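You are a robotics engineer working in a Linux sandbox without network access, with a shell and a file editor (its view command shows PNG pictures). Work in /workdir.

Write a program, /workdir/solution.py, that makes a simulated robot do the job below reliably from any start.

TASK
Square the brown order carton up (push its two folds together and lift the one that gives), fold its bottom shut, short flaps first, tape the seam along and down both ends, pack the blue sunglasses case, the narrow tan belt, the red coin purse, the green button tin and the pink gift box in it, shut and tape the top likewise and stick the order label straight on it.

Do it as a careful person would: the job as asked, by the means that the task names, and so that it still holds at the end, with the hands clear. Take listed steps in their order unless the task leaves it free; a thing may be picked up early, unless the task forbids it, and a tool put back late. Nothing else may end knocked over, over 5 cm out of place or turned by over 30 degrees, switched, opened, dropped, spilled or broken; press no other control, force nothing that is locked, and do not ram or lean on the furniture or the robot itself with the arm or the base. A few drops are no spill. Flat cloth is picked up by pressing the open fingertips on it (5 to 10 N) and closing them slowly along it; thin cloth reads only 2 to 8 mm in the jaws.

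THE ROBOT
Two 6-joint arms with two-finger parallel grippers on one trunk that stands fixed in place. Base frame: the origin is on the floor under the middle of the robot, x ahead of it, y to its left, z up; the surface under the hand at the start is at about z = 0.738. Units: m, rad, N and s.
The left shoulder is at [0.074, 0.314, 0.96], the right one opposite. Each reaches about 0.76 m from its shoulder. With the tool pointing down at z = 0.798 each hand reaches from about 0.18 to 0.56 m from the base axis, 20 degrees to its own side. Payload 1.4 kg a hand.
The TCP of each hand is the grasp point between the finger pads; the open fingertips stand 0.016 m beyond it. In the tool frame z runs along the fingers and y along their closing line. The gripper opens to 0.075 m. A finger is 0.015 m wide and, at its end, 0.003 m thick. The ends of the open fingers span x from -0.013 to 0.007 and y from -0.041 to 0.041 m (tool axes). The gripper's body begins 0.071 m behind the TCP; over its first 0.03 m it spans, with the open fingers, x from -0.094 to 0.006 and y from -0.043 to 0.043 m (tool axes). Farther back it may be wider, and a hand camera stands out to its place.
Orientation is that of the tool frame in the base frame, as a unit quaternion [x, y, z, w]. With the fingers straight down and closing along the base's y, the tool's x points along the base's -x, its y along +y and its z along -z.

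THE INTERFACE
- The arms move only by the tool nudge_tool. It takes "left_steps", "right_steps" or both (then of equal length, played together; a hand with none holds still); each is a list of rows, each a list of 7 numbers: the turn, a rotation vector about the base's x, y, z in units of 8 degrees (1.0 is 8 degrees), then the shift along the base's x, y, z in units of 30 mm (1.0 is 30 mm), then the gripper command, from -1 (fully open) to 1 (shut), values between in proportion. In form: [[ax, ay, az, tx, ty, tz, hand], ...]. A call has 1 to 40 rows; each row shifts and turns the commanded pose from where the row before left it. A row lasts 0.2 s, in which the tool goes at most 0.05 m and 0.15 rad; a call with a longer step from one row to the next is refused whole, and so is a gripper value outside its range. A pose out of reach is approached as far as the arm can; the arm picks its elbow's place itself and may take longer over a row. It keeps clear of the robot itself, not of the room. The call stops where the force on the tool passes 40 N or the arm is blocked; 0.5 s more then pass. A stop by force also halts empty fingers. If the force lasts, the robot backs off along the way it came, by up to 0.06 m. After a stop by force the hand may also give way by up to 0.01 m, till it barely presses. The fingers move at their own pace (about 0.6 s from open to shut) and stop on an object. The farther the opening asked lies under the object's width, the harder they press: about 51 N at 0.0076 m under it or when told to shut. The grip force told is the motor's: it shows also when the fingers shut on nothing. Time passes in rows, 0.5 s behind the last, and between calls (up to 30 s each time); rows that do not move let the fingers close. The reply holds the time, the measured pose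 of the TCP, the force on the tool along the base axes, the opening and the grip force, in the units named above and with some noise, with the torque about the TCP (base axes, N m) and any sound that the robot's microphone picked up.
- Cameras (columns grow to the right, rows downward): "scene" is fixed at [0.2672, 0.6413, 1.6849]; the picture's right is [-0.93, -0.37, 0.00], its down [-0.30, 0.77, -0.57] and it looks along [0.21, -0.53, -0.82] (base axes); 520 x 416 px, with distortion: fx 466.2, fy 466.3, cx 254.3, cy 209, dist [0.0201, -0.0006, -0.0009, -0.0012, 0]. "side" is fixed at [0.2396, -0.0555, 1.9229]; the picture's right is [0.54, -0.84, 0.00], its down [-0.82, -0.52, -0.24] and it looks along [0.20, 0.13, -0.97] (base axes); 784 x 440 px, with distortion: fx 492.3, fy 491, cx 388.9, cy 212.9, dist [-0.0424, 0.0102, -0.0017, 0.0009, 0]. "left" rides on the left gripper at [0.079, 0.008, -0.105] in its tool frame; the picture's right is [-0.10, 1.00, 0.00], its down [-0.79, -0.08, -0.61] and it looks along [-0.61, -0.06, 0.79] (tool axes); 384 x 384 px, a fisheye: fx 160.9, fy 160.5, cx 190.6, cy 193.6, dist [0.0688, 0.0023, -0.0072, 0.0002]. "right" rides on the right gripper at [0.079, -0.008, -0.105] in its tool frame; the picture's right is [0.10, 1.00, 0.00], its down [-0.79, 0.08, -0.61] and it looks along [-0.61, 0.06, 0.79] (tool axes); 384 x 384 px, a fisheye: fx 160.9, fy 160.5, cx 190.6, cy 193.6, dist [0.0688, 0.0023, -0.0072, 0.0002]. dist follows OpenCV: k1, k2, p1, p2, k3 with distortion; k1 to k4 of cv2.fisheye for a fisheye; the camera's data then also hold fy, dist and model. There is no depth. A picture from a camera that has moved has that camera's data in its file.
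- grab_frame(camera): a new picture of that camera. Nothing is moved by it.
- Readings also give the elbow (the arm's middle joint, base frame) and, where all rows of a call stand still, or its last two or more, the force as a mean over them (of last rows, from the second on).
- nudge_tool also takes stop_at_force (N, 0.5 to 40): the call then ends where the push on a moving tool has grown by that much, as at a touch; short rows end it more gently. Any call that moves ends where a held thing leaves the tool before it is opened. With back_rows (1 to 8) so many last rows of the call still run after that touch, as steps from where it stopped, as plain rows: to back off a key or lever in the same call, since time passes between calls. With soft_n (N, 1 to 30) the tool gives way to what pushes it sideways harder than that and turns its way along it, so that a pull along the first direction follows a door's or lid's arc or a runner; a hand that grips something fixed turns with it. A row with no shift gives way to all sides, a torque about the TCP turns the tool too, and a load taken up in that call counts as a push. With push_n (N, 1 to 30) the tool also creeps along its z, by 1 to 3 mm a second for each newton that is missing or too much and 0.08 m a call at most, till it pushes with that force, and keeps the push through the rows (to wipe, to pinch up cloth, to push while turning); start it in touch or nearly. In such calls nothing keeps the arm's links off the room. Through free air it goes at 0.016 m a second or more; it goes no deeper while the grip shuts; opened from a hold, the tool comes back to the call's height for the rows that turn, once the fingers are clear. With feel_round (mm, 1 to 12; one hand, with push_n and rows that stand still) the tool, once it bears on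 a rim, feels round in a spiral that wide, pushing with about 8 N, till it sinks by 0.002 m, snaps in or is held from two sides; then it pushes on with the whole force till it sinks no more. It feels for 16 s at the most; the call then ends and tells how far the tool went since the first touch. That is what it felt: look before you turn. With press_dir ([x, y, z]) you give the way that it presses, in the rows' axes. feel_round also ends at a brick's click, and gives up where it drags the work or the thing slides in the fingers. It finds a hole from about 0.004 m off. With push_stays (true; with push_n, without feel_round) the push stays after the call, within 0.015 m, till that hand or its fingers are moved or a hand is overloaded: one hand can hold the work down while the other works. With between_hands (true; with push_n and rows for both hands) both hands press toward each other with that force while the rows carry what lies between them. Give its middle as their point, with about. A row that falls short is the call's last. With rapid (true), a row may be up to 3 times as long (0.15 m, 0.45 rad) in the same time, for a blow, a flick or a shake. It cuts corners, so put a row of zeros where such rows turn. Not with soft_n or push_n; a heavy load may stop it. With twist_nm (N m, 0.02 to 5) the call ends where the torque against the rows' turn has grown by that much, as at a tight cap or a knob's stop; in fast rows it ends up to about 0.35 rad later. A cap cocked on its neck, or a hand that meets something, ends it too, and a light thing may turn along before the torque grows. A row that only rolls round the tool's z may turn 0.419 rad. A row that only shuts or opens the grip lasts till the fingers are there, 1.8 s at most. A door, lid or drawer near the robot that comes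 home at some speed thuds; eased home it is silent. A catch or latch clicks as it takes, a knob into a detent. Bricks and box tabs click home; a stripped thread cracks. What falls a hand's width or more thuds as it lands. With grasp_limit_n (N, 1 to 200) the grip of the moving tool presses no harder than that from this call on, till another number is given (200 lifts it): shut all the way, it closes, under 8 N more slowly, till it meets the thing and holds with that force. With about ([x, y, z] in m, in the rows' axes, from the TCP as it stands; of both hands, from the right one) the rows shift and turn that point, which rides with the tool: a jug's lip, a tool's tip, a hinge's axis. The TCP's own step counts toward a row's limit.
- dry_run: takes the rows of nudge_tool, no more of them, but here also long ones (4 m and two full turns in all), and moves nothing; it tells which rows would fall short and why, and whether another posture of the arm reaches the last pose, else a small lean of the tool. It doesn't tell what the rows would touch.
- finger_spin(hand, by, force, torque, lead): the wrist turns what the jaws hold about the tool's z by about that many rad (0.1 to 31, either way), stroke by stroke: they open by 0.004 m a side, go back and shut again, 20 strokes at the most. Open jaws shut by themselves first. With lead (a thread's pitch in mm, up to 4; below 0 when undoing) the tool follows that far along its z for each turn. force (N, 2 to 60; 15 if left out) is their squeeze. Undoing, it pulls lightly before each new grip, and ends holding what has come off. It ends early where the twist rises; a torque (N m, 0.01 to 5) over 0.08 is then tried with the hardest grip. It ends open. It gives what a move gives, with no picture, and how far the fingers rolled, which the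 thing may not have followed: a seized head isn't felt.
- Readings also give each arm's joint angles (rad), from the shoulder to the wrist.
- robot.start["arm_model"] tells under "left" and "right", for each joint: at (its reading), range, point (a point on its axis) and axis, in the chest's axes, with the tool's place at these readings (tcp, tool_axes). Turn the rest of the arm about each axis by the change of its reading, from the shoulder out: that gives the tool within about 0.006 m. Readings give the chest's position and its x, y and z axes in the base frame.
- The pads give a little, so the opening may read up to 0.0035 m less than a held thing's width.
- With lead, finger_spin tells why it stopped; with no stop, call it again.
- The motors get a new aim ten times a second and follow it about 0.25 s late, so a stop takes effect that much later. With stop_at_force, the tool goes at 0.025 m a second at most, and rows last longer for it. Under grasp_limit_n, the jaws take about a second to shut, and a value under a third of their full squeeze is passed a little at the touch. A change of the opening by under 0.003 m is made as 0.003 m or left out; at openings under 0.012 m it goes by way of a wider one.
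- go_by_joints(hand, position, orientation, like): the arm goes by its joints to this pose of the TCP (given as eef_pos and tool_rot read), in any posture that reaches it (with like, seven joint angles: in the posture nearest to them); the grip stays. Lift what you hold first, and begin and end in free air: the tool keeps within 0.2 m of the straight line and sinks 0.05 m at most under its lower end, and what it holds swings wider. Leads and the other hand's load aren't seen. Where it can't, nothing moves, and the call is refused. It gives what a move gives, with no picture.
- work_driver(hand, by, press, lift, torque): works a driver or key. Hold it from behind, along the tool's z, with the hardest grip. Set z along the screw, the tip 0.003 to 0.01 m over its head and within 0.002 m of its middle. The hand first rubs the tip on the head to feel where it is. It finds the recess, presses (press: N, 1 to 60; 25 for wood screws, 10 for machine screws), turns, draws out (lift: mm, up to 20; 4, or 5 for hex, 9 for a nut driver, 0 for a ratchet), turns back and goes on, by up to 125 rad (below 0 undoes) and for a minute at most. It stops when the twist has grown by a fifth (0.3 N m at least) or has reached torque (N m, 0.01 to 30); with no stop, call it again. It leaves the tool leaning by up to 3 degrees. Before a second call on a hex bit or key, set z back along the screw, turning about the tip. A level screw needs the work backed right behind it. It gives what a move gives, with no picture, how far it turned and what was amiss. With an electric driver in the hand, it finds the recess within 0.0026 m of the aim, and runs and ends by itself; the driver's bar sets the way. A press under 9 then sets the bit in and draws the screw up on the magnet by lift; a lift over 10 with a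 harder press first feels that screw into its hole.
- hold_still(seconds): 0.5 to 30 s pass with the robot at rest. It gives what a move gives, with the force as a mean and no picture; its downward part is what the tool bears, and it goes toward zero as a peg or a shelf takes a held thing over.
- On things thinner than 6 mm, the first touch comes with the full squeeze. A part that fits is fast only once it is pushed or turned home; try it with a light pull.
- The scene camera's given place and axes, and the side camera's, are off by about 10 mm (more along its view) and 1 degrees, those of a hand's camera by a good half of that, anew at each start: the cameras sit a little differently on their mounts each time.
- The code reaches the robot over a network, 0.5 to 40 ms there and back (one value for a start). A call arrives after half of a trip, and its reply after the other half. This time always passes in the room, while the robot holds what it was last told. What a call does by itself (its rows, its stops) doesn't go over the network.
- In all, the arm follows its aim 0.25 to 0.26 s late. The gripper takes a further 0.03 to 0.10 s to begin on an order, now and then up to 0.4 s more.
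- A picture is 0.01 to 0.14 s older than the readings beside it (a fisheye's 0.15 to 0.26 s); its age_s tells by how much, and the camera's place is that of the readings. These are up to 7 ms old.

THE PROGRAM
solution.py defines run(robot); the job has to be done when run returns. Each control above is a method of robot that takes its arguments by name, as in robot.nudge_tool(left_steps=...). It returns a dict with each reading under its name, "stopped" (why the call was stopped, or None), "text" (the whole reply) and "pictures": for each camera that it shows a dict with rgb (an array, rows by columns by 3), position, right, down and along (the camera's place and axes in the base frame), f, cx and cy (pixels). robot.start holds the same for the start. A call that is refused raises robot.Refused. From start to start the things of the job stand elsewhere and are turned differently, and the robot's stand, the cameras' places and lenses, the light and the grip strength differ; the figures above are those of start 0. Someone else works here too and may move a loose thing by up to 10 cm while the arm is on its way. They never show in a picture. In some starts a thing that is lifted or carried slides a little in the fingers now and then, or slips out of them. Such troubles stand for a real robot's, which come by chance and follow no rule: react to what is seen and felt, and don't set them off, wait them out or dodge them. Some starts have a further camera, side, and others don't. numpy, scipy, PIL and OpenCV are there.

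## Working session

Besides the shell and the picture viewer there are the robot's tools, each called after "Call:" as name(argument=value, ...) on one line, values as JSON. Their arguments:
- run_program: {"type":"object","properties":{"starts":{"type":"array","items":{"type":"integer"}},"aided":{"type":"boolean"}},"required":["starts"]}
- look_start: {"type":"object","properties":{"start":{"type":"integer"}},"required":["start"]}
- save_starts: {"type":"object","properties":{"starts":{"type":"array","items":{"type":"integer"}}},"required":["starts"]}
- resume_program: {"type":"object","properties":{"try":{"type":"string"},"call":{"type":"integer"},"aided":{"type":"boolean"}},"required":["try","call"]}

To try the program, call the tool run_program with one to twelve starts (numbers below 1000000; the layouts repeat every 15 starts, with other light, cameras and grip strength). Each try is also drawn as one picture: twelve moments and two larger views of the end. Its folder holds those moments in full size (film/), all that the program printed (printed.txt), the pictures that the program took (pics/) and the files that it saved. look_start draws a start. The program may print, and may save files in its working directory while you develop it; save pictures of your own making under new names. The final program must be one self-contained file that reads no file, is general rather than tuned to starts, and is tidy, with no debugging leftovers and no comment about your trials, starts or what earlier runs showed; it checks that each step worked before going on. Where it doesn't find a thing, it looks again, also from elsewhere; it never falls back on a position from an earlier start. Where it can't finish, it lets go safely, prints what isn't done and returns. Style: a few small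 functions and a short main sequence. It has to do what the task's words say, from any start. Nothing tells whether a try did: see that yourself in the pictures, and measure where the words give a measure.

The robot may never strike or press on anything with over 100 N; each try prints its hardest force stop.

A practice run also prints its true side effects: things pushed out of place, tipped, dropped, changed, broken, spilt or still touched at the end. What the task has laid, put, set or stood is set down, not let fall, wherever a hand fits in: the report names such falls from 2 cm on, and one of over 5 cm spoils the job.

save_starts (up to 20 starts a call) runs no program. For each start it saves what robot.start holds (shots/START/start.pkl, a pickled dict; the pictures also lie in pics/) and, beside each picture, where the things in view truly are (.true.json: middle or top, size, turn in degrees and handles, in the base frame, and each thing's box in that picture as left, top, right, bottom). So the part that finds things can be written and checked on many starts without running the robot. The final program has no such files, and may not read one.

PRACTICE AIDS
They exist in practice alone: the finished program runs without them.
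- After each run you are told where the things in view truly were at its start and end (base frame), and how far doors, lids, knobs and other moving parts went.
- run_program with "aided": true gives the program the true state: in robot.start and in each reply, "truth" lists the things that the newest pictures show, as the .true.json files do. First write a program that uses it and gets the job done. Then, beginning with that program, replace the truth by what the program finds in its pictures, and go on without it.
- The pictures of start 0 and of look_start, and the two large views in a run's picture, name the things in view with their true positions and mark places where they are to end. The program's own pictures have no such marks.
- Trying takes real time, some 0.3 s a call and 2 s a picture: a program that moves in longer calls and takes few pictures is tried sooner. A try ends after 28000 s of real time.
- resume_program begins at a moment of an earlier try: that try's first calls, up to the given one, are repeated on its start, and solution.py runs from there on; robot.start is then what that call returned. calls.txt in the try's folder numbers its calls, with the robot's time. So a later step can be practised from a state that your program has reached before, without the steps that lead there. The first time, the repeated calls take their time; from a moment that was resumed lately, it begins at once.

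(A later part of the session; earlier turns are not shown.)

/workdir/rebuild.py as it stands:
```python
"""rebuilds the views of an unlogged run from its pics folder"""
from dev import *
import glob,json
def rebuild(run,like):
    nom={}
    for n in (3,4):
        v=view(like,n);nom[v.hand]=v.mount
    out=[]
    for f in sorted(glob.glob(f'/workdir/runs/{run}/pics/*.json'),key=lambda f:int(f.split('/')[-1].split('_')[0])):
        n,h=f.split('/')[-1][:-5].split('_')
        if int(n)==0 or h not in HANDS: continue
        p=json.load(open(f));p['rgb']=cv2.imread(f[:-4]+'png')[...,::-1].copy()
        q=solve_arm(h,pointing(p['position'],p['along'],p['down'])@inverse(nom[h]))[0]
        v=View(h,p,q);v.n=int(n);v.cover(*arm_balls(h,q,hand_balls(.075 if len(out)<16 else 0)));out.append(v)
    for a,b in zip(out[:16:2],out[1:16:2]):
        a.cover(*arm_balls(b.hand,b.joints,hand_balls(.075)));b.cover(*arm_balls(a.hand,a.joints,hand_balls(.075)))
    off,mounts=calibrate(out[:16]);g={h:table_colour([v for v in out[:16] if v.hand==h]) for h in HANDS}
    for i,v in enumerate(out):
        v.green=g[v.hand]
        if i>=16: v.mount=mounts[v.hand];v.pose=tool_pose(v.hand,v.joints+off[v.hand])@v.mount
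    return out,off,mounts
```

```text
truly, at the end (base frame, m): brown order carton middle [0.528, 0.028, 0.801], turned -89.0 degrees; blue sunglasses case middle [0.487, -0.005, 0.772], turned -93.0 degrees; brown order carton inside top [0.441, 0.027, 0.756], turned -89.0 degrees; narrow tan belt middle [0.413, -0.04, 0.769], turned -34.0 degrees; red coin purse middle [0.487, -0.009, 0.801], turned -90.0 degrees; green button tin middle [0.399, -0.036, 0.795], turned 13.0 degrees; pink gift box middle [0.404, 0.029, 0.767], turned -77.0 degrees; order label middle [0.399, 0.021, 0.853], turned 0.0 degrees; red tape gun middle [0.384, -0.455, 0.777], turned -12.0 degrees; brown order carton left wall middle [0.439, 0.146, 0.801], turned to 87.9 degrees (shut 90.0, open 0.0); brown order carton left top flap middle [0.441, 0.103, 0.845], turned to 93.0 degrees (shut 90.0, open 0.0); cream picking tray middle [0.578, 0.315, 0.754], turned 51.0 degrees; label feeder middle [0.479, -0.639, 0.786], turned -74.0 degrees
truly, parts that move: brown order carton back bottom flap turns from 90 (shut) to 0 (open) degrees: 0 at the start, 0 to 90.4 on the way, 90 at the end; brown order carton back wall turns from 90 (shut) to 0 (open) degrees: 178 at the start, 45 to 178 on the way, 92.1 at the end; brown order carton right bottom flap turns from 90 (shut) to 0 (open) degrees: -0 at the start, -0 to 156 on the way, 89.7 at the end; brown order carton back top flap turns from 90 (shut) to 0 (open) degrees: 0 at the start, -0.4 to 90.3 on the way, 90.2 at the end; brown order carton front bottom flap turns from 90 (shut) to 0 (open) degrees: 0 at the start, 0 to 90.4 on the way, 90 at the end; brown order carton left bottom flap turns from 90 (shut) to 0 (open) degrees: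 0 at the start, 0 to 155.6 on the way, 89.7 at the end; brown order carton left wall turns from 90 (shut) to 0 (open) degrees: 2 at the start, 2 to 135 on the way, 87.9 at the end; brown order carton front top flap turns from 90 (shut) to 0 (open) degrees: 0 at the start, -1.2 to 90.2 on the way, 90.1 at the end

start 242: the program ran to its end; ended at 1335 s after 758 calls; force stops 0; side effects: none; picture: runs/105_start242/film.png
truly, at the start (base frame, m): brown order carton middle [0.393, 0.117, 0.74], turned -79.0 degrees; blue sunglasses case middle [0.454, 0.428, 0.759], turned 132.0 degrees; brown order carton inside top [0.349, 0.109, 0.827], turned -79.0 degrees; narrow tan belt middle [0.422, 0.337, 0.756], turned 129.0 degrees; red coin purse middle [0.495, 0.513, 0.754], turned 134.0 degrees; green button tin middle [0.359, 0.415, 0.754], turned 149.0 degrees; pink gift box middle [0.555, 0.439, 0.757], turned 123.0 degrees; order label middle [0.429, -0.47, 0.813], turned -97.0 degrees; brown order carton back bottom flap middle [0.332, -0.067, 0.75], turned to 0.0 degrees (shut 90.0, open 0.0); brown order carton front bottom flap middle [0.301, 0.099, 0.74], turned to 0.0 degrees (shut 90.0, open 0.0); brown order carton left bottom flap middle [0.298, 0.135, 0.747], turned to 0.0 degrees (shut 90.0, open 0.0); brown order carton back wall middle [0.425, -0.05, 0.75], turned to 178.0 degrees (shut 90.0, open 0.0); brown order carton left wall middle [0.387, 0.151, 0.747], turned to 2.0 degrees (shut 90.0, open 0.0); brown order carton back top flap middle [0.517, -0.033, 0.75], turned to 0.0 degrees (shut 90.0, open 0.0); brown order carton front top flap middle [0.486, 0.134, 0.74], turned to 0.0 degrees (shut 90.0, open 0.0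); brown order carton left top flap middle [0.475, 0.168, 0.747], turned to 0.0 degrees (shut 90.0, open 0.0)
truly, at the end (base frame, m): brown order carton middle [0.534, 0.029, 0.79], turned -90.0 degrees; blue sunglasses case middle [0.492, -0.003, 0.762], turned 88.0 degrees; brown order carton inside top [0.447, 0.029, 0.746], turned -90.0 degrees; narrow tan belt middle [0.418, -0.036, 0.759], turned -33.0 degrees; red coin purse middle [0.49, -0.007, 0.791], turned 89.0 degrees; green button tin middle [0.406, -0.038, 0.785], turned 119.0 degrees; pink gift box middle [0.411, 0.027, 0.757], turned -76.0 degrees; order label middle [0.403, 0.025, 0.843], turned 0.0 degrees; cream picking tray middle [0.456, 0.43, 0.744], turned 129.0 degrees; label feeder middle [0.455, -0.474, 0.776], turned -97.0 degrees; red tape gun middle [0.411, -0.316, 0.767], turned -3.0 degrees; brown order carton left wall middle [0.447, 0.147, 0.791], turned to 87.8 degrees (shut 90.0, open 0.0); brown order carton left top flap middle [0.449, 0.104, 0.835], turned to 92.8 degrees (shut 90.0, open 0.0)
truly, parts that move: brown order carton back bottom flap turns from 90 (shut) to 0 (open) degrees: 0 at the start, 0 to 90.4 on the way, 90 at the end; brown order carton front bottom flap turns from 90 (shut) to 0 (open) degrees: 0 at the start, 0 to 90.4 on the way, 90 at the end; brown order carton left bottom flap turns from 90 (shut) to 0 (open) degrees: 0 at the start, 0 to 154 on the way, 89.7 at the end; brown order carton back wall turns from 90 (shut) to 0 (open) degrees: 178 at the start, 45 to 178 on the way, 92.2 at the end; brown order carton left wall turns from 90 (shut) to 0 (open) degrees: 2 at the start, 2 to 135 on the way, 87.8 at the end; brown order carton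 back top flap turns from 90 (shut) to 0 (open) degrees: 0 at the start, -0.2 to 90.3 on the way, 90.2 at the end; brown order carton front top flap turns from 90 (shut) to 0 (open) degrees: 0 at the start, -1.2 to 90.3 on the way, 90.2 at the end; brown order carton left top flap turns from 90 (shut) to 0 (open) degrees: 0 at the start, 0 to 152.8 on the way, 92.8 at the end

start 243: the program ran to its end; ended at 1516 s after 872 calls; force stops 0; side effects: none; picture: runs/105_start243/film.png
truly, at the start (base frame, m): brown order carton middle [0.477, 0.017, 0.742], turned -99.0 degrees; blue sunglasses case middle [0.559, 0.337, 0.761], turned -46.0 degrees; brown order carton inside top [0.433, 0.024, 0.829], turned -99.0 degrees; narrow tan belt middle [0.588, 0.429, 0.758], turned -49.0 degrees; red coin purse middle [0.521, 0.25, 0.756], turned -44.0 degrees; green button tin middle [0.654, 0.354, 0.756], turned -29.0 degrees; pink gift box middle [0.458, 0.322, 0.759], turned -55.0 degrees; order label middle [0.363, -0.558, 0.815], turned -117.0 degrees; red tape gun middle [0.438, -0.396, 0.769], turned -6.0 degrees; label feeder middle [0.386, -0.569, 0.778], turned -117.0 degrees; brown order carton right bottom flap middle [0.357, -0.171, 0.745], turned to -0.0 degrees (shut 90.0, open 0.0); brown order carton back bottom flap middle [0.358, -0.136, 0.752], turned to 0.0 degrees (shut 90.0, open 0.0); brown order carton back wall middle [0.451, -0.151, 0.752], turned to 178.0 degrees (shut 90.0, open 0.0); brown order carton back top flap middle [0.544, -0.165, 0.752], turned to 0.0 degrees (shut 90.0, open 0.0)
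truly, at the end (base frame, m): brown order carton middle [0.533, 0.003, 0.793], turned -90.0 degrees; blue sunglasses case middle [0.49, -0.031, 0.764], turned -90.0 degrees; brown order carton inside top [0.446, 0.002, 0.748], turned -90.0 degrees; narrow tan belt middle [0.414, -0.062, 0.761], turned -105.0 degrees; red coin purse middle [0.479, -0.034, 0.793], turned -88.0 degrees; green button tin middle [0.399, -0.068, 0.787], turned -95.0 degrees; pink gift box middle [0.411, 0.004, 0.759], turned -76.0 degrees; order label middle [0.399, -0.001, 0.845], turned 0.0 degrees; label feeder middle [0.386, -0.569, 0.778], turned -117.0 degrees; red tape gun middle [0.435, -0.399, 0.769], turned -7.0 degrees; cream picking tray middle [0.555, 0.332, 0.746], turned -48.0 degrees
truly, parts that move: brown order carton right bottom flap turns from 90 (shut) to 0 (open) degrees: -0 at the start, -0 to 155.9 on the way, 89.7 at the end; brown order carton back bottom flap turns from 90 (shut) to 0 (open) degrees: 0 at the start, 0 to 90.4 on the way, 90 at the end; brown order carton back wall turns from 90 (shut) to 0 (open) degrees: 178 at the start, 45 to 178 on the way, 92.2 at the end; brown order carton back top flap turns from 90 (shut) to 0 (open) degrees: 0 at the start, -0.8 to 90.3 on the way, 90.2 at the end; brown order carton right wall turns from 90 (shut) to 0 (open) degrees: 2 at the start, 2 to 135 on the way, 87.8 at the end; brown order carton left bottom flap turns from 90 (shut) to 0 (open) degrees: 0 at the start, 0 to 156.8 on the way, 89.7 at the end; brown order carton right top flap turns from 90 (shut) to 0 (open) degrees: -0 at the start, -1.9 to 112.6 on the way, 90 at the end; brown order carton front bottom flap turns from 90 (shut) to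 0 (open) degrees: 0 at the start, 0 to 90.4 on the way, 90 at the end
Trying again: a move was stopped: stopped in row 5 (right hand): the held thing left the tool; the commanded pose is now the measured one.
Trying again: a move was stopped: stopped in row 5 (left hand): the held thing left the tool; the commanded pose is now the measured one.

start 244: the program ran to its end; ended at 1447 s after 816 calls; force stops 0; side effects: none; picture: runs/105_start244/film.png
truly, at the start (base frame, m): blue sunglasses case middle [0.521, 0.509, 0.754], turned -55.0 degrees; brown order carton inside top [0.467, 0.159, 0.822], turned -95.0 degrees; narrow tan belt middle [0.565, 0.595, 0.751], turned -58.0 degrees; red coin purse middle [0.47, 0.43, 0.749], turned -53.0 degrees; green button tin middle [0.617, 0.51, 0.749], turned -38.0 degrees; pink gift box middle [0.419, 0.51, 0.753], turned -64.0 degrees; order label middle [0.549, -0.458, 0.809], turned -74.0 degrees; brown order carton back bottom flap middle [0.403, -0.006, 0.745], turned to 0.0 degrees (shut 90.0, open 0.0); brown order carton right bottom flap middle [0.404, -0.041, 0.738], turned to -0.0 degrees (shut 90.0, open 0.0); brown order carton front bottom flap middle [0.418, 0.163, 0.735], turned to 0.0 degrees (shut 90.0, open 0.0); brown order carton back wall middle [0.497, -0.014, 0.745], turned to 178.0 degrees (shut 90.0, open 0.0); brown order carton left bottom flap middle [0.425, 0.198, 0.742], turned to 0.0 degrees (shut 90.0, open 0.0); brown order carton right wall middle [0.494, -0.049, 0.738], turned to 2.0 degrees (shut 90.0, open 0.0); brown order carton left wall middle [0.514, 0.19, 0.742], turned to 2.0 degrees (shut 90.0, open 0.0); brown order carton back top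 flap middle [0.59, -0.022, 0.745], turned to 0.0 degrees (shut 90.0, open 0.0); brown order carton right top flap middle [0.584, -0.057, 0.738], turned to -0.0 degrees (shut 90.0, open 0.0)
truly, at the end (base frame, m): brown order carton middle [0.532, 0.021, 0.786], turned -91.0 degrees; blue sunglasses case middle [0.487, -0.01, 0.758], turned -93.0 degrees; brown order carton inside top [0.445, 0.023, 0.741], turned -91.0 degrees; narrow tan belt middle [0.41, -0.04, 0.755], turned -130.0 degrees; red coin purse middle [0.486, -0.014, 0.787], turned 91.0 degrees; green button tin middle [0.401, -0.042, 0.78], turned 156.0 degrees; pink gift box middle [0.408, 0.022, 0.752], turned 93.0 degrees; order label middle [0.403, 0.022, 0.838], turned -1.0 degrees; red tape gun middle [0.485, -0.283, 0.762], turned 3.0 degrees; label feeder middle [0.574, -0.451, 0.771], turned -74.0 degrees; cream picking tray middle [0.516, 0.509, 0.739], turned -59.0 degrees
truly, parts that move: brown order carton back bottom flap turns from 90 (shut) to 0 (open) degrees: 0 at the start, 0 to 90.4 on the way, 90 at the end; brown order carton right bottom flap turns from 90 (shut) to 0 (open) degrees: -0 at the start, -0 to 154.1 on the way, 89.7 at the end; brown order carton front bottom flap turns from 90 (shut) to 0 (open) degrees: 0 at the start, 0 to 90.4 on the way, 90 at the end; brown order carton back wall turns from 90 (shut) to 0 (open) degrees: 178 at the start, 45 to 178 on the way, 92.3 at the end; brown order carton left bottom flap turns from 90 (shut) to 0 (open) degrees: 0 at the start, 0 to 154.9 on the way, 89.7 at the end; brown order carton right wall turns from 90 (shut) to 0 (open) degrees: 2 at the start, 2 to 135 on the way, 87.7 at the end; brown order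 carton left wall turns from 90 (shut) to 0 (open) degrees: 2 at the start, 2 to 135 on the way, 87.7 at the end; brown order carton back top flap turns from 90 (shut) to 0 (open) degrees: 0 at the start, 0 to 90.4 on the way, 90.2 at the end
Trying again: a move was stopped: stopped in row 6 (left hand): the held thing left the tool; the commanded pose is now the measured one.

start 245: the program ran to its end; ended at 1363 s after 772 calls; force stops 0; side effects: none; picture: runs/105_start245/film.png
truly, at the start (base frame, m): brown order carton middle [0.414, 0.082, 0.743], turned -78.0 degrees; blue sunglasses case middle [0.459, 0.41, 0.762], turned 26.0 degrees; brown order carton inside top [0.371, 0.073, 0.829], turned -78.0 degrees; narrow tan belt middle [0.381, 0.466, 0.759], turned 23.0 degrees; red coin purse middle [0.529, 0.346, 0.757], turned 28.0 degrees; green button tin middle [0.473, 0.505, 0.756], turned 43.0 degrees; pink gift box middle [0.441, 0.31, 0.76], turned 17.0 degrees; order label middle [0.483, -0.529, 0.816], turned -102.0 degrees; brown order carton front bottom flap middle [0.323, 0.063, 0.743], turned to 0.0 degrees (shut 90.0, open 0.0); brown order carton left bottom flap middle [0.319, 0.099, 0.749], turned to 0.0 degrees (shut 90.0, open 0.0); brown order carton back bottom flap middle [0.356, -0.103, 0.752], turned to 0.0 degrees (shut 90.0, open 0.0); cream picking tray middle [0.46, 0.407, 0.747], turned 23.0 degrees; brown order carton right bottom flap middle [0.367, -0.137, 0.746], turned to -0.0 degrees (shut 90.0, open 0.0); brown order carton left wall middle [0.407, 0.117, 0.749], turned to 2.0 degrees (shut 90.0, open 0.0); brown order carton back wall middle [0.448, -0.084, 0.752], turned to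 178.0 degrees (shut 90.0, open 0.0); brown order carton left top flap middle [0.496, 0.135, 0.749], turned to 0.0 degrees (shut 90.0, open 0.0)
truly, at the end (base frame, m): brown order carton middle [0.539, 0.025, 0.793], turned -88.0 degrees; blue sunglasses case middle [0.501, -0.003, 0.765], turned -93.0 degrees; brown order carton inside top [0.452, 0.022, 0.749], turned -88.0 degrees; narrow tan belt middle [0.421, -0.041, 0.762], turned -127.0 degrees; red coin purse middle [0.5, -0.011, 0.794], turned -90.0 degrees; green button tin middle [0.416, -0.041, 0.787], turned -51.0 degrees; pink gift box middle [0.418, 0.017, 0.759], turned 3.0 degrees; order label middle [0.408, 0.024, 0.846], turned 2.0 degrees; red tape gun middle [0.478, -0.354, 0.77], turned 9.0 degrees; label feeder middle [0.508, -0.534, 0.778], turned -102.0 degrees; cream picking tray middle [0.46, 0.407, 0.747], turned 23.0 degrees; brown order carton left wall middle [0.448, 0.146, 0.793], turned to 90.9 degrees (shut 90.0, open 0.0); brown order carton left top flap middle [0.449, 0.103, 0.839], turned to 90.7 degrees (shut 90.0, open 0.0)
truly, parts that move: brown order carton front bottom flap turns from 90 (shut) to 0 (open) degrees: 0 at the start, 0 to 90.4 on the way, 90 at the end; brown order carton left bottom flap turns from 90 (shut) to 0 (open) degrees: 0 at the start, 0 to 151.4 on the way, 89.7 at the end; brown order carton back bottom flap turns from 90 (shut) to 0 (open) degrees: 0 at the start, 0 to 90.4 on the way, 90 at the end; brown order carton right bottom flap turns from 90 (shut) to 0 (open) degrees: -0 at the start, -0 to 151.7 on the way, 89.7 at the end; brown order carton left wall turns from 90 (shut) to 0 (open) degrees: 2 at the start, 2 to 135 on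 the way, 90.9 at the end; brown order carton back wall turns from 90 (shut) to 0 (open) degrees: 178 at the start, 45 to 178 on the way, 89.1 at the end; brown order carton left top flap turns from 90 (shut) to 0 (open) degrees: 0 at the start, 0 to 149.4 on the way, 90.7 at the end; brown order carton right wall turns from 90 (shut) to 0 (open) degrees: 2 at the start, 2 to 135 on the way, 90.9 at the end

start 246: the program ran to its end; ended at 1448 s after 827 calls; force stops 0; side effects: none; picture: runs/105_start246/film.png
truly, at the start (base frame, m): brown order carton middle [0.425, 0.238, 0.736], turned -64.0 degrees; blue sunglasses case middle [0.5, 0.59, 0.755], turned 24.0 degrees; brown order carton inside top [0.385, 0.218, 0.823], turned -64.0 degrees; narrow tan belt middle [0.423, 0.647, 0.752], turned 21.0 degrees; red coin purse middle [0.568, 0.524, 0.75], turned 26.0 degrees; green button tin middle [0.516, 0.684, 0.75], turned 41.0 degrees; pink gift box middle [0.48, 0.489, 0.754], turned 15.0 degrees; order label middle [0.55, -0.355, 0.81], turned -52.0 degrees; brown order carton back bottom flap middle [0.415, 0.044, 0.746], turned to 0.0 degrees (shut 90.0, open 0.0); brown order carton front bottom flap middle [0.34, 0.197, 0.736], turned to 0.0 degrees (shut 90.0, open 0.0); brown order carton left bottom flap middle [0.329, 0.23, 0.743], turned to 0.0 degrees (shut 90.0, open 0.0); brown order carton back wall middle [0.499, 0.085, 0.746], turned to 178.0 degrees (shut 90.0, open 0.0); brown order carton left wall middle [0.409, 0.269, 0.743], turned to 2.0 degrees (shut 90.0, open 0.0); brown order carton back top flap middle [0.584, 0.126, 0.746], turned to 0.0 degrees (shut 90.0, open 0.0); brown order carton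 front top flap middle [0.509, 0.279, 0.736], turned to 0.0 degrees (shut 90.0, open 0.0); brown order carton left top flap middle [0.49, 0.309, 0.743], turned to 0.0 degrees (shut 90.0, open 0.0)
truly, at the end (base frame, m): brown order carton middle [0.514, 0.032, 0.787], turned -89.0 degrees; blue sunglasses case middle [0.473, 0.001, 0.759], turned -90.0 degrees; brown order carton inside top [0.428, 0.03, 0.742], turned -89.0 degrees; narrow tan belt middle [0.394, -0.031, 0.755], turned -52.0 degrees; red coin purse middle [0.472, -0.004, 0.788], turned -89.0 degrees; green button tin middle [0.391, -0.034, 0.781], turned -163.0 degrees; pink gift box middle [0.393, 0.033, 0.753], turned -81.0 degrees; order label middle [0.387, 0.024, 0.839], turned 2.0 degrees; cream picking tray middle [0.499, 0.587, 0.74], turned 23.0 degrees; label feeder middle [0.57, -0.339, 0.772], turned -52.0 degrees
truly, parts that move: brown order carton back bottom flap turns from 90 (shut) to 0 (open) degrees: 0 at the start, 0 to 90.4 on the way, 90 at the end; brown order carton front bottom flap turns from 90 (shut) to 0 (open) degrees: 0 at the start, 0 to 90.4 on the way, 90 at the end; brown order carton left bottom flap turns from 90 (shut) to 0 (open) degrees: 0 at the start, 0 to 156.3 on the way, 89.7 at the end; brown order carton back wall turns from 90 (shut) to 0 (open) degrees: 178 at the start, 45 to 178 on the way, 92.1 at the end; brown order carton left wall turns from 90 (shut) to 0 (open) degrees: 2 at the start, 2 to 135 on the way, 87.9 at the end; brown order carton back top flap turns from 90 (shut) to 0 (open) degrees: 0 at the start, -0.4 to 90.3 on the way, 90.2 at the end; brown order carton front top flap turns from 90 (shut) to 0 (open) degrees: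 0 at the start, -1.2 to 90 on the way, 89.9 at the end; brown order carton left top flap turns from 90 (shut) to 0 (open) degrees: 0 at the start, 0 to 151.9 on the way, 92.3 at the end
```

```bash
cd /workdir && cat tmp/chk.py && (TO=tmp/a.png ./py tmp/chk.py 105 235 236 237 238 239 240 & TO=tmp/b.png ./py tmp/chk.py 105 241 242 243 244 245 246; wait) 2>&1 | tail -40; cp solution.py old/solution_105.py
```

```text
"""chk.py RUN [starts]: tape check views of unlogged runs -> runs/.../chk.png, tmp/a.png"""
from rebuild import *
import dev
allims=[]
for d in sorted(glob.glob(f'runs/{sys.argv[1]}_start*')):
    run=d[5:]
    if sys.argv[2:] and run.split('start')[1] not in sys.argv[2:]: continue
    if not os.path.exists(d+'/views.pkl'): pickle.dump(rebuild(run,'100_start103'),open(d+'/views.pkl','wb'))
    V,off,mounts=pickle.load(open(d+'/views.pkl','rb'))
    tz=place(dev._fit(V[:16],flat_shape(),shift(0.45, 0.05, 0.74), on_table(0.25, 60, 0.03),2000)[0])[2];ims=[]
    for i in range(30,len(V)-1):
        a,b=V[i],V[i+1]
        if (a.hand,b.hand,V[i-2].hand,V[i-1].hand)==(LEFT,RIGHT)*2 and max(a.pose[2,3],b.pose[2,3])<tz+.31<min(V[i-1].pose[2,3],V[i-2].pose[2,3]):
            lower=OPEN if min(a.pose[2,3],b.pose[2,3])>tz+9 else SHUT
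        elif (a.hand,b.hand,V[i-2].hand,V[i-1].hand)==(LEFT,RIGHT)*2 and a.n-V[i-1].n<5 and min(a.pose[0,3],b.pose[0,3])>max(V[i-1].pose[0,3],V[i-2].pose[0,3])+.03: lower=OPEN
        else: continue
        C,s=dev._fit(V[i-2:i],carton_shape(lower,SHUT),shift(.44,.02,tz+(WALL/2+FLAP if lower==OPEN else WALL/2+CARD/2))@turn(Z,90),on_table(.08,15))
        if s<.55: continue
        top=C@TOP;seam=0;tails=[];row=[]
        for v in (a,b):
            edge=top@turn(Z,90-90*SIDE[v.hand])@shift(END)
            seam=np.maximum(seam,contrast(v,top,.008-END,END-.008));tails.append(contrast(v,edge@turn(Y,90),.008,.056))
            im=np.hstack([ortho(v,edge,(-.16,0),(-.05,.05),.001,0),ortho(v,edge@turn(Y,90),(0,.1),(-.05,.05),.001,0)])
            row.insert(0,im if v.hand==LEFT else im[::-1,::-1].copy())
        row=np.hstack(row);cv2.putText(row,'%s %d'%(run[9:],a.n),(2,12),0,.4,(0,0,255));ims.append(row)
        print(run,a.n,'bottom' if lower==OPEN else 'top','%.2f'%s,'seam min %.2f'%seam.min(),'tails',[round(t.min(),2) for t in tails],'gaps',np.sum(np.r_[seam,*tails]<.14),flush=True)
    allims+=ims
show(allims,2,os.environ.get('TO','/workdir/tmp/a.png'))
105_start235 362 bottom 0.75 seam min 0.37 tails [np.float64(0.76), np.float64(0.3)] gaps 0
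105_start241 366 bottom 0.78 seam min 0.32 tails [np.float64(0.48), np.float64(0.31)] gaps 0
105_start235 790 top 0.68 seam min 0.48 tails [np.float64(0.73), np.float64(0.12)] gaps 1
105_start241 842 top 0.81 seam min 0.44 tails [np.float64(0.53), np.float64(0.35)] gaps 0
105_start236 354 bottom 0.82 seam min 0.21 tails [np.float64(0.62), np.float64(0.65)] gaps 0
105_start242 338 bottom 0.80 seam min 0.37 tails [np.float64(0.62), np.float64(0.52)] gaps 0
105_start236 822 top 0.73 seam min 0.19 tails [np.float64(0.7), np.float64(0.4)] gaps 0
105_start242 770 top 0.75 seam min 0.34 tails [np.float64(0.68), np.float64(0.52)] gaps 0
105_start237 352 bottom 0.84 seam min 0.36 tails [np.float64(0.68), np.float64(0.61)] gaps 0
105_start243 411 bottom 0.75 seam min 0.45 tails [np.float64(0.44), np.float64(0.68)] gaps 0
105_start237 783 top 0.79 seam min 0.24 tails [np.float64(0.67), np.float64(0.55)] gaps 0
105_start243 889 top 0.77 seam min 0.39 tails [np.float64(0.53), np.float64(0.38)] gaps 0
105_start238 390 bottom 0.75 seam min 0.62 tails [np.float64(0.61), np.float64(0.41)] gaps 0
105_start244 350 bottom 0.77 seam min 0.34 tails [np.float64(0.68), np.float64(0.23)] gaps 0
105_start238 844 top 0.69 seam min 0.32 tails [np.float64(0.66), np.float64(0.61)] gaps 0
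105_start244 831 top 0.68 seam min 0.21 tails [np.float64(0.73), np.float64(0.14)] gaps 0
105_start239 340 bottom 0.78 seam min 0.31 tails [np.float64(0.39), np.float64(0.55)] gaps 0
105_start239 788 top 0.79 seam min 0.33 tails [np.float64(0.37), np.float64(0.55)] gaps 0
105_start245 354 bottom 0.73 seam min 0.29 tails [np.float64(0.41), np.float64(0.32)] gaps 0
105_start245 786 top 0.73 seam min 0.25 tails [np.float64(0.46), np.float64(0.45)] gaps 0
105_start240 353 bottom 0.80 seam min 0.37 tails [np.float64(0.64), np.float64(0.68)] gaps 0
105_start240 822 top 0.81 seam min 0.25 tails [np.float64(0.62), np.float64(0.71)] gaps 0
105_start246 366 bottom 0.81 seam min 0.57 tails [np.float64(0.73), np.float64(0.4)] gaps 0
105_start246 841 top 0.81 seam min 0.29 tails [np.float64(0.76), np.float64(0.48)] gaps 0
```

View /workdir/tmp/a.png

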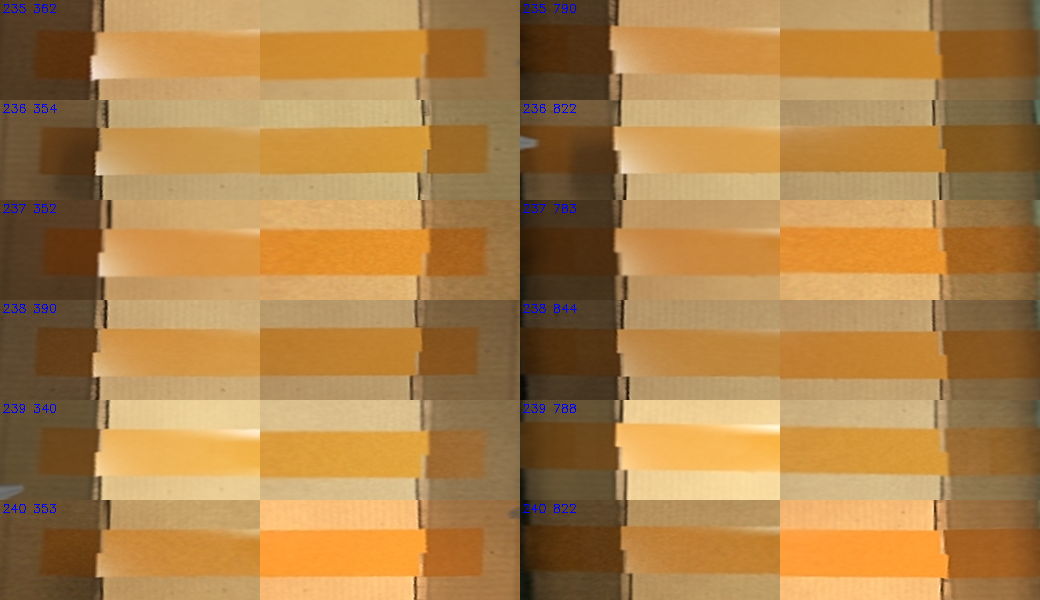

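View /workdir/tmp/b.png

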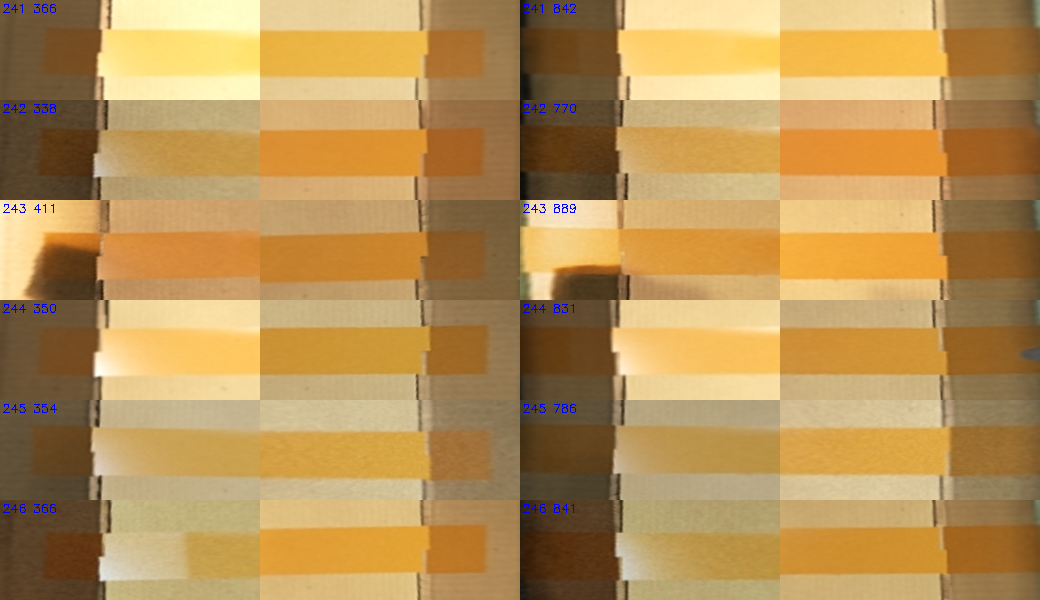

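View /workdir/runs/105_start235/film.png

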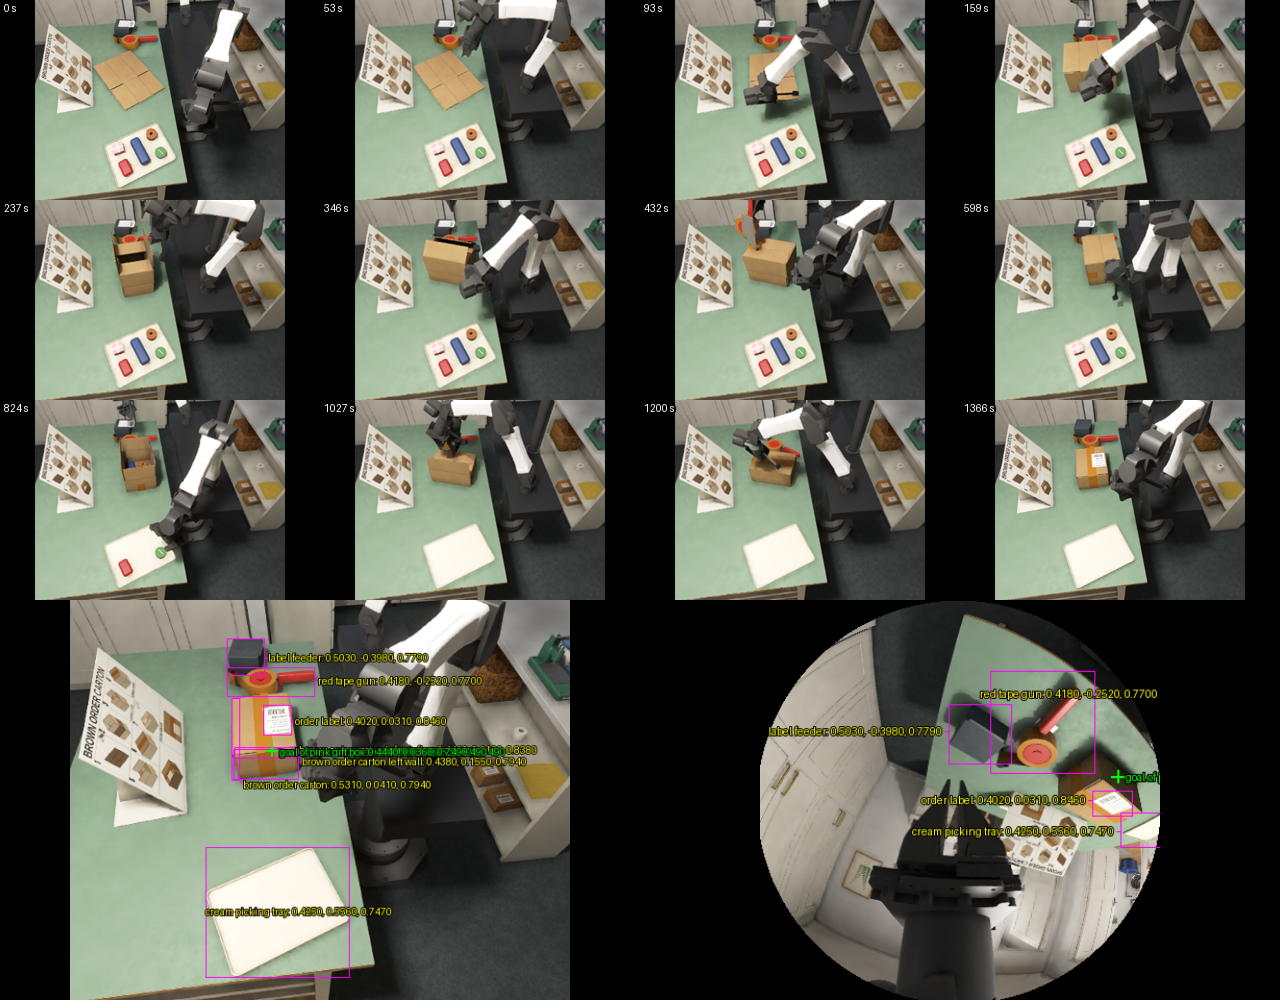

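```bash
cd /workdir && ls runs/105_start237/film | tr '\n' ' '; echo; cat > tmp/ends.py <<'E'
import cv2,glob,numpy as np
ims=[]
for d in sorted(glob.glob('runs/105_start*')):
    f=sorted(x for x in glob.glob(d+'/film/*') if x.split('/')[-1][0].isdigit())[-1]
    im=cv2.resize(cv2.imread(f),(480,384));cv2.putText(im,d[-3:],(5,20),0,.7,(0,0,255),2);ims.append(im)
cv2.imwrite('tmp/ends.png',np.vstack([np.hstack(ims[i:i+4]) for i in range(0,12,4)]))
E
./py tmp/ends.py; for s in 239 243 244; do echo == $s; grep -n "left the tool" runs/105_start$s/calls.txt | cut -c1-250; done; head -3 runs/105_start239/calls.txt | cut -c1-200; ls runs/105_start237/pics | wc -l
```

```text
00_0s.png 01_57s.png 02_92s.png 03_159s.png 04_243s.png 05_360s.png 06_446s.png 07_614s.png 08_854s.png 09_1057s.png 10_1237s.png 11_1378s.png 
== 239
== 243
== 244
1 3.0 s nudge_tool
2 4.0 s hold_still
3 4.0 s grab_frame
284
```

View /workdir/runs/105_start237/film.png

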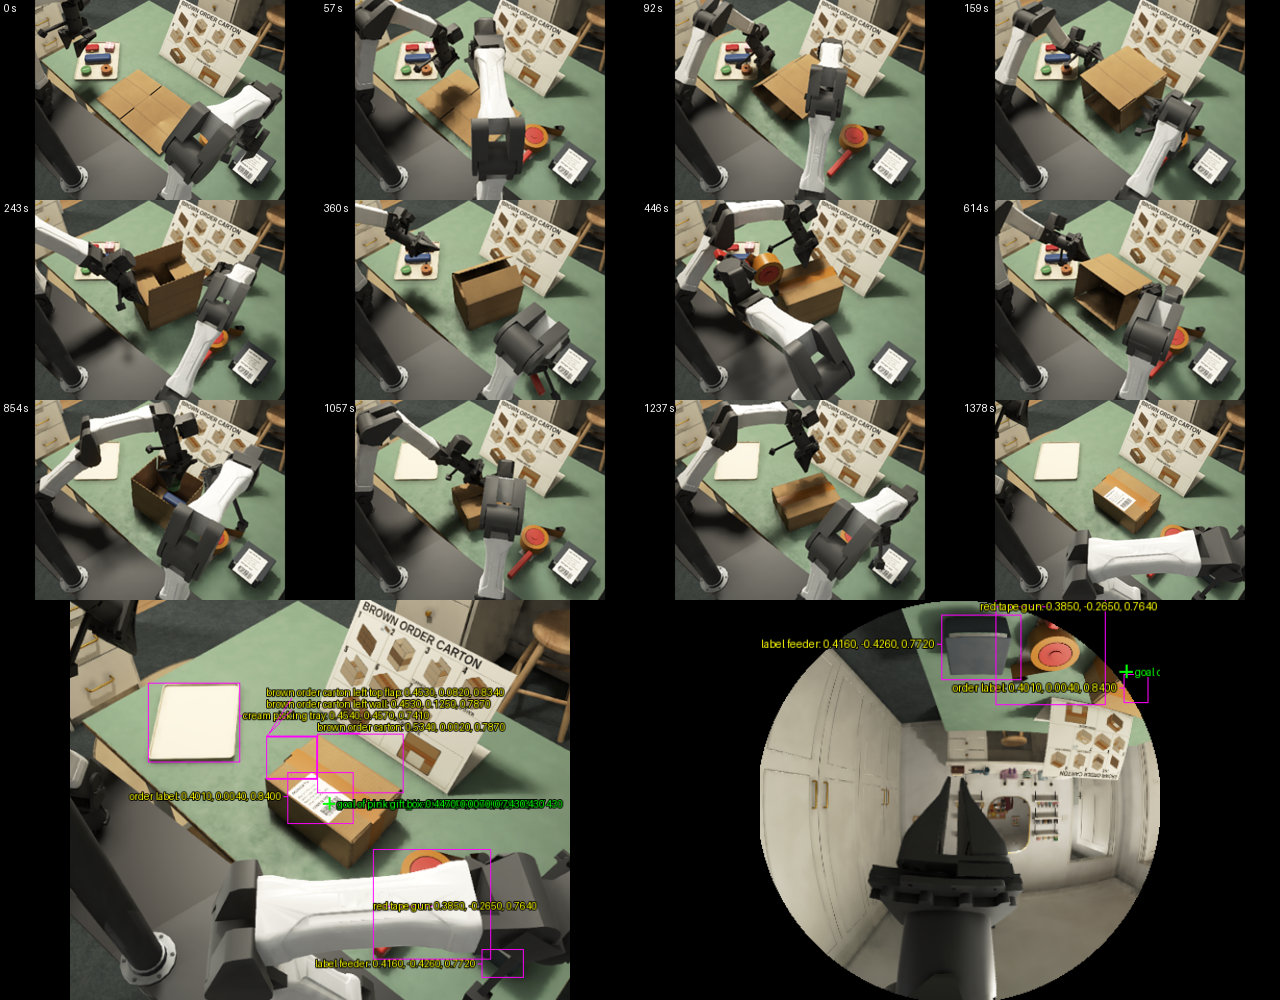

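```bash
cd /workdir && awk '$2>780 && $2<930 && /grab/' runs/105_start237/calls.txt | tr '\n' ';'; echo; ls runs/105_start237/pics | grep png | tr '\n' ' '; cat > tmp/p237.py <<'E'
import cv2,glob,numpy as np,sys
run,a,b=sys.argv[1],int(sys.argv[2]),int(sys.argv[3])
fs=[f for f in sorted(glob.glob(f'runs/{run}/pics/*.png')) if a<=int(f.split('/')[-1].split('_')[0])<=b]
ims=[]
for f in fs[:24]:
    im=cv2.resize(cv2.imread(f),(300,300));cv2.putText(im,f.split('/')[-1],(5,15),0,.5,(0,0,255),1);ims.append(im)
while len(ims)%6: ims.append(np.zeros((300,300,3),np.uint8))
cv2.imwrite(sys.argv[4],np.vstack([np.hstack(ims[i:i+6]) for i in range(0,len(ims),6)]))
E
./py tmp/p237.py 105_start237 460 570 tmp/c.png
```

```text
452 780.7 s grab_frame;455 786.8 s grab_frame;462 802.5 s grab_frame;464 803.6 s grab_frame;475 824.4 s grab_frame;478 828.4 s grab_frame;481 835.8 s grab_frame;488 854.2 s grab_frame;490 855.2 s grab_frame;500 875.2 s grab_frame;503 879.1 s grab_frame;506 885.1 s grab_frame;513 901.9 s grab_frame;515 903.0 s grab_frame;526 922.6 s grab_frame;529 927.0 s grab_frame;
000_left.png 000_right.png 000_scene.png 000_side.png 003_left.png 004_right.png 008_left.png 009_right.png 013_left.png 014_right.png 017_left.png 018_right.png 022_left.png 023_right.png 026_left.png 027_right.png 031_left.png 032_right.png 035_left.png 036_right.png 040_left.png 043_right.png 055_left.png 058_right.png 091_left.png 095_right.png 098_left.png 101_right.png 123_left.png 127_right.png 130_left.png 133_right.png 145_left.png 148_right.png 152_left.png 155_right.png 164_left.png 167_right.png 201_left.png 204_right.png 207_left.png 210_right.png 219_left.png 223_right.png 226_right.png 229_right.png 232_right.png 247_right.png 250_right.png 254_right.png 262_left.png 306_right.png 309_right.png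 312_right.png 328_right.png 331_right.png 334_left.png 337_right.png 346_left.png 349_right.png 352_left.png 355_right.png 359_left.png 362_right.png 379_left.png 382_right.png 385_left.png 388_right.png 405_left.png 408_right.png 411_left.png 414_right.png 423_left.png 426_right.png 430_left.png 433_left.png 436_left.png 439_left.png 442_left.png 446_left.png 453_right.png 455_left.png 466_left.png 469_left.png 472_left.png 479_right.png 481_left.png 493_left.png 496_left.png 499_left.png 506_right.png 508_left.png 520_left.png 523_left.png 526_left.png 534_right.png 536_left.png 546_left.png 549_left.png 552_left.png 560_right.png 562_left.png 573_left.png 576_left.png 579_left.png 582_left.png 585_right.png 596_left.png 599_right.png 602_left.png 605_right.png 614_left.png 617_right.png 650_left.png 653_right.png 656_left.png 659_right.png 662_right.png 665_right.png 668_right.png 682_right.png 685_right.png 688_right.png 697_left.png 738_right.png 741_right.png 744_right.png 760_right.png 763_right.png 766_left.png 769_right.png 777_left.png 780_right.png 783_left.png 786_right.png 789_right.png 792_right.png 795_right.png 803_left.png 806_left.png 820_left.png 823_left.png 
```

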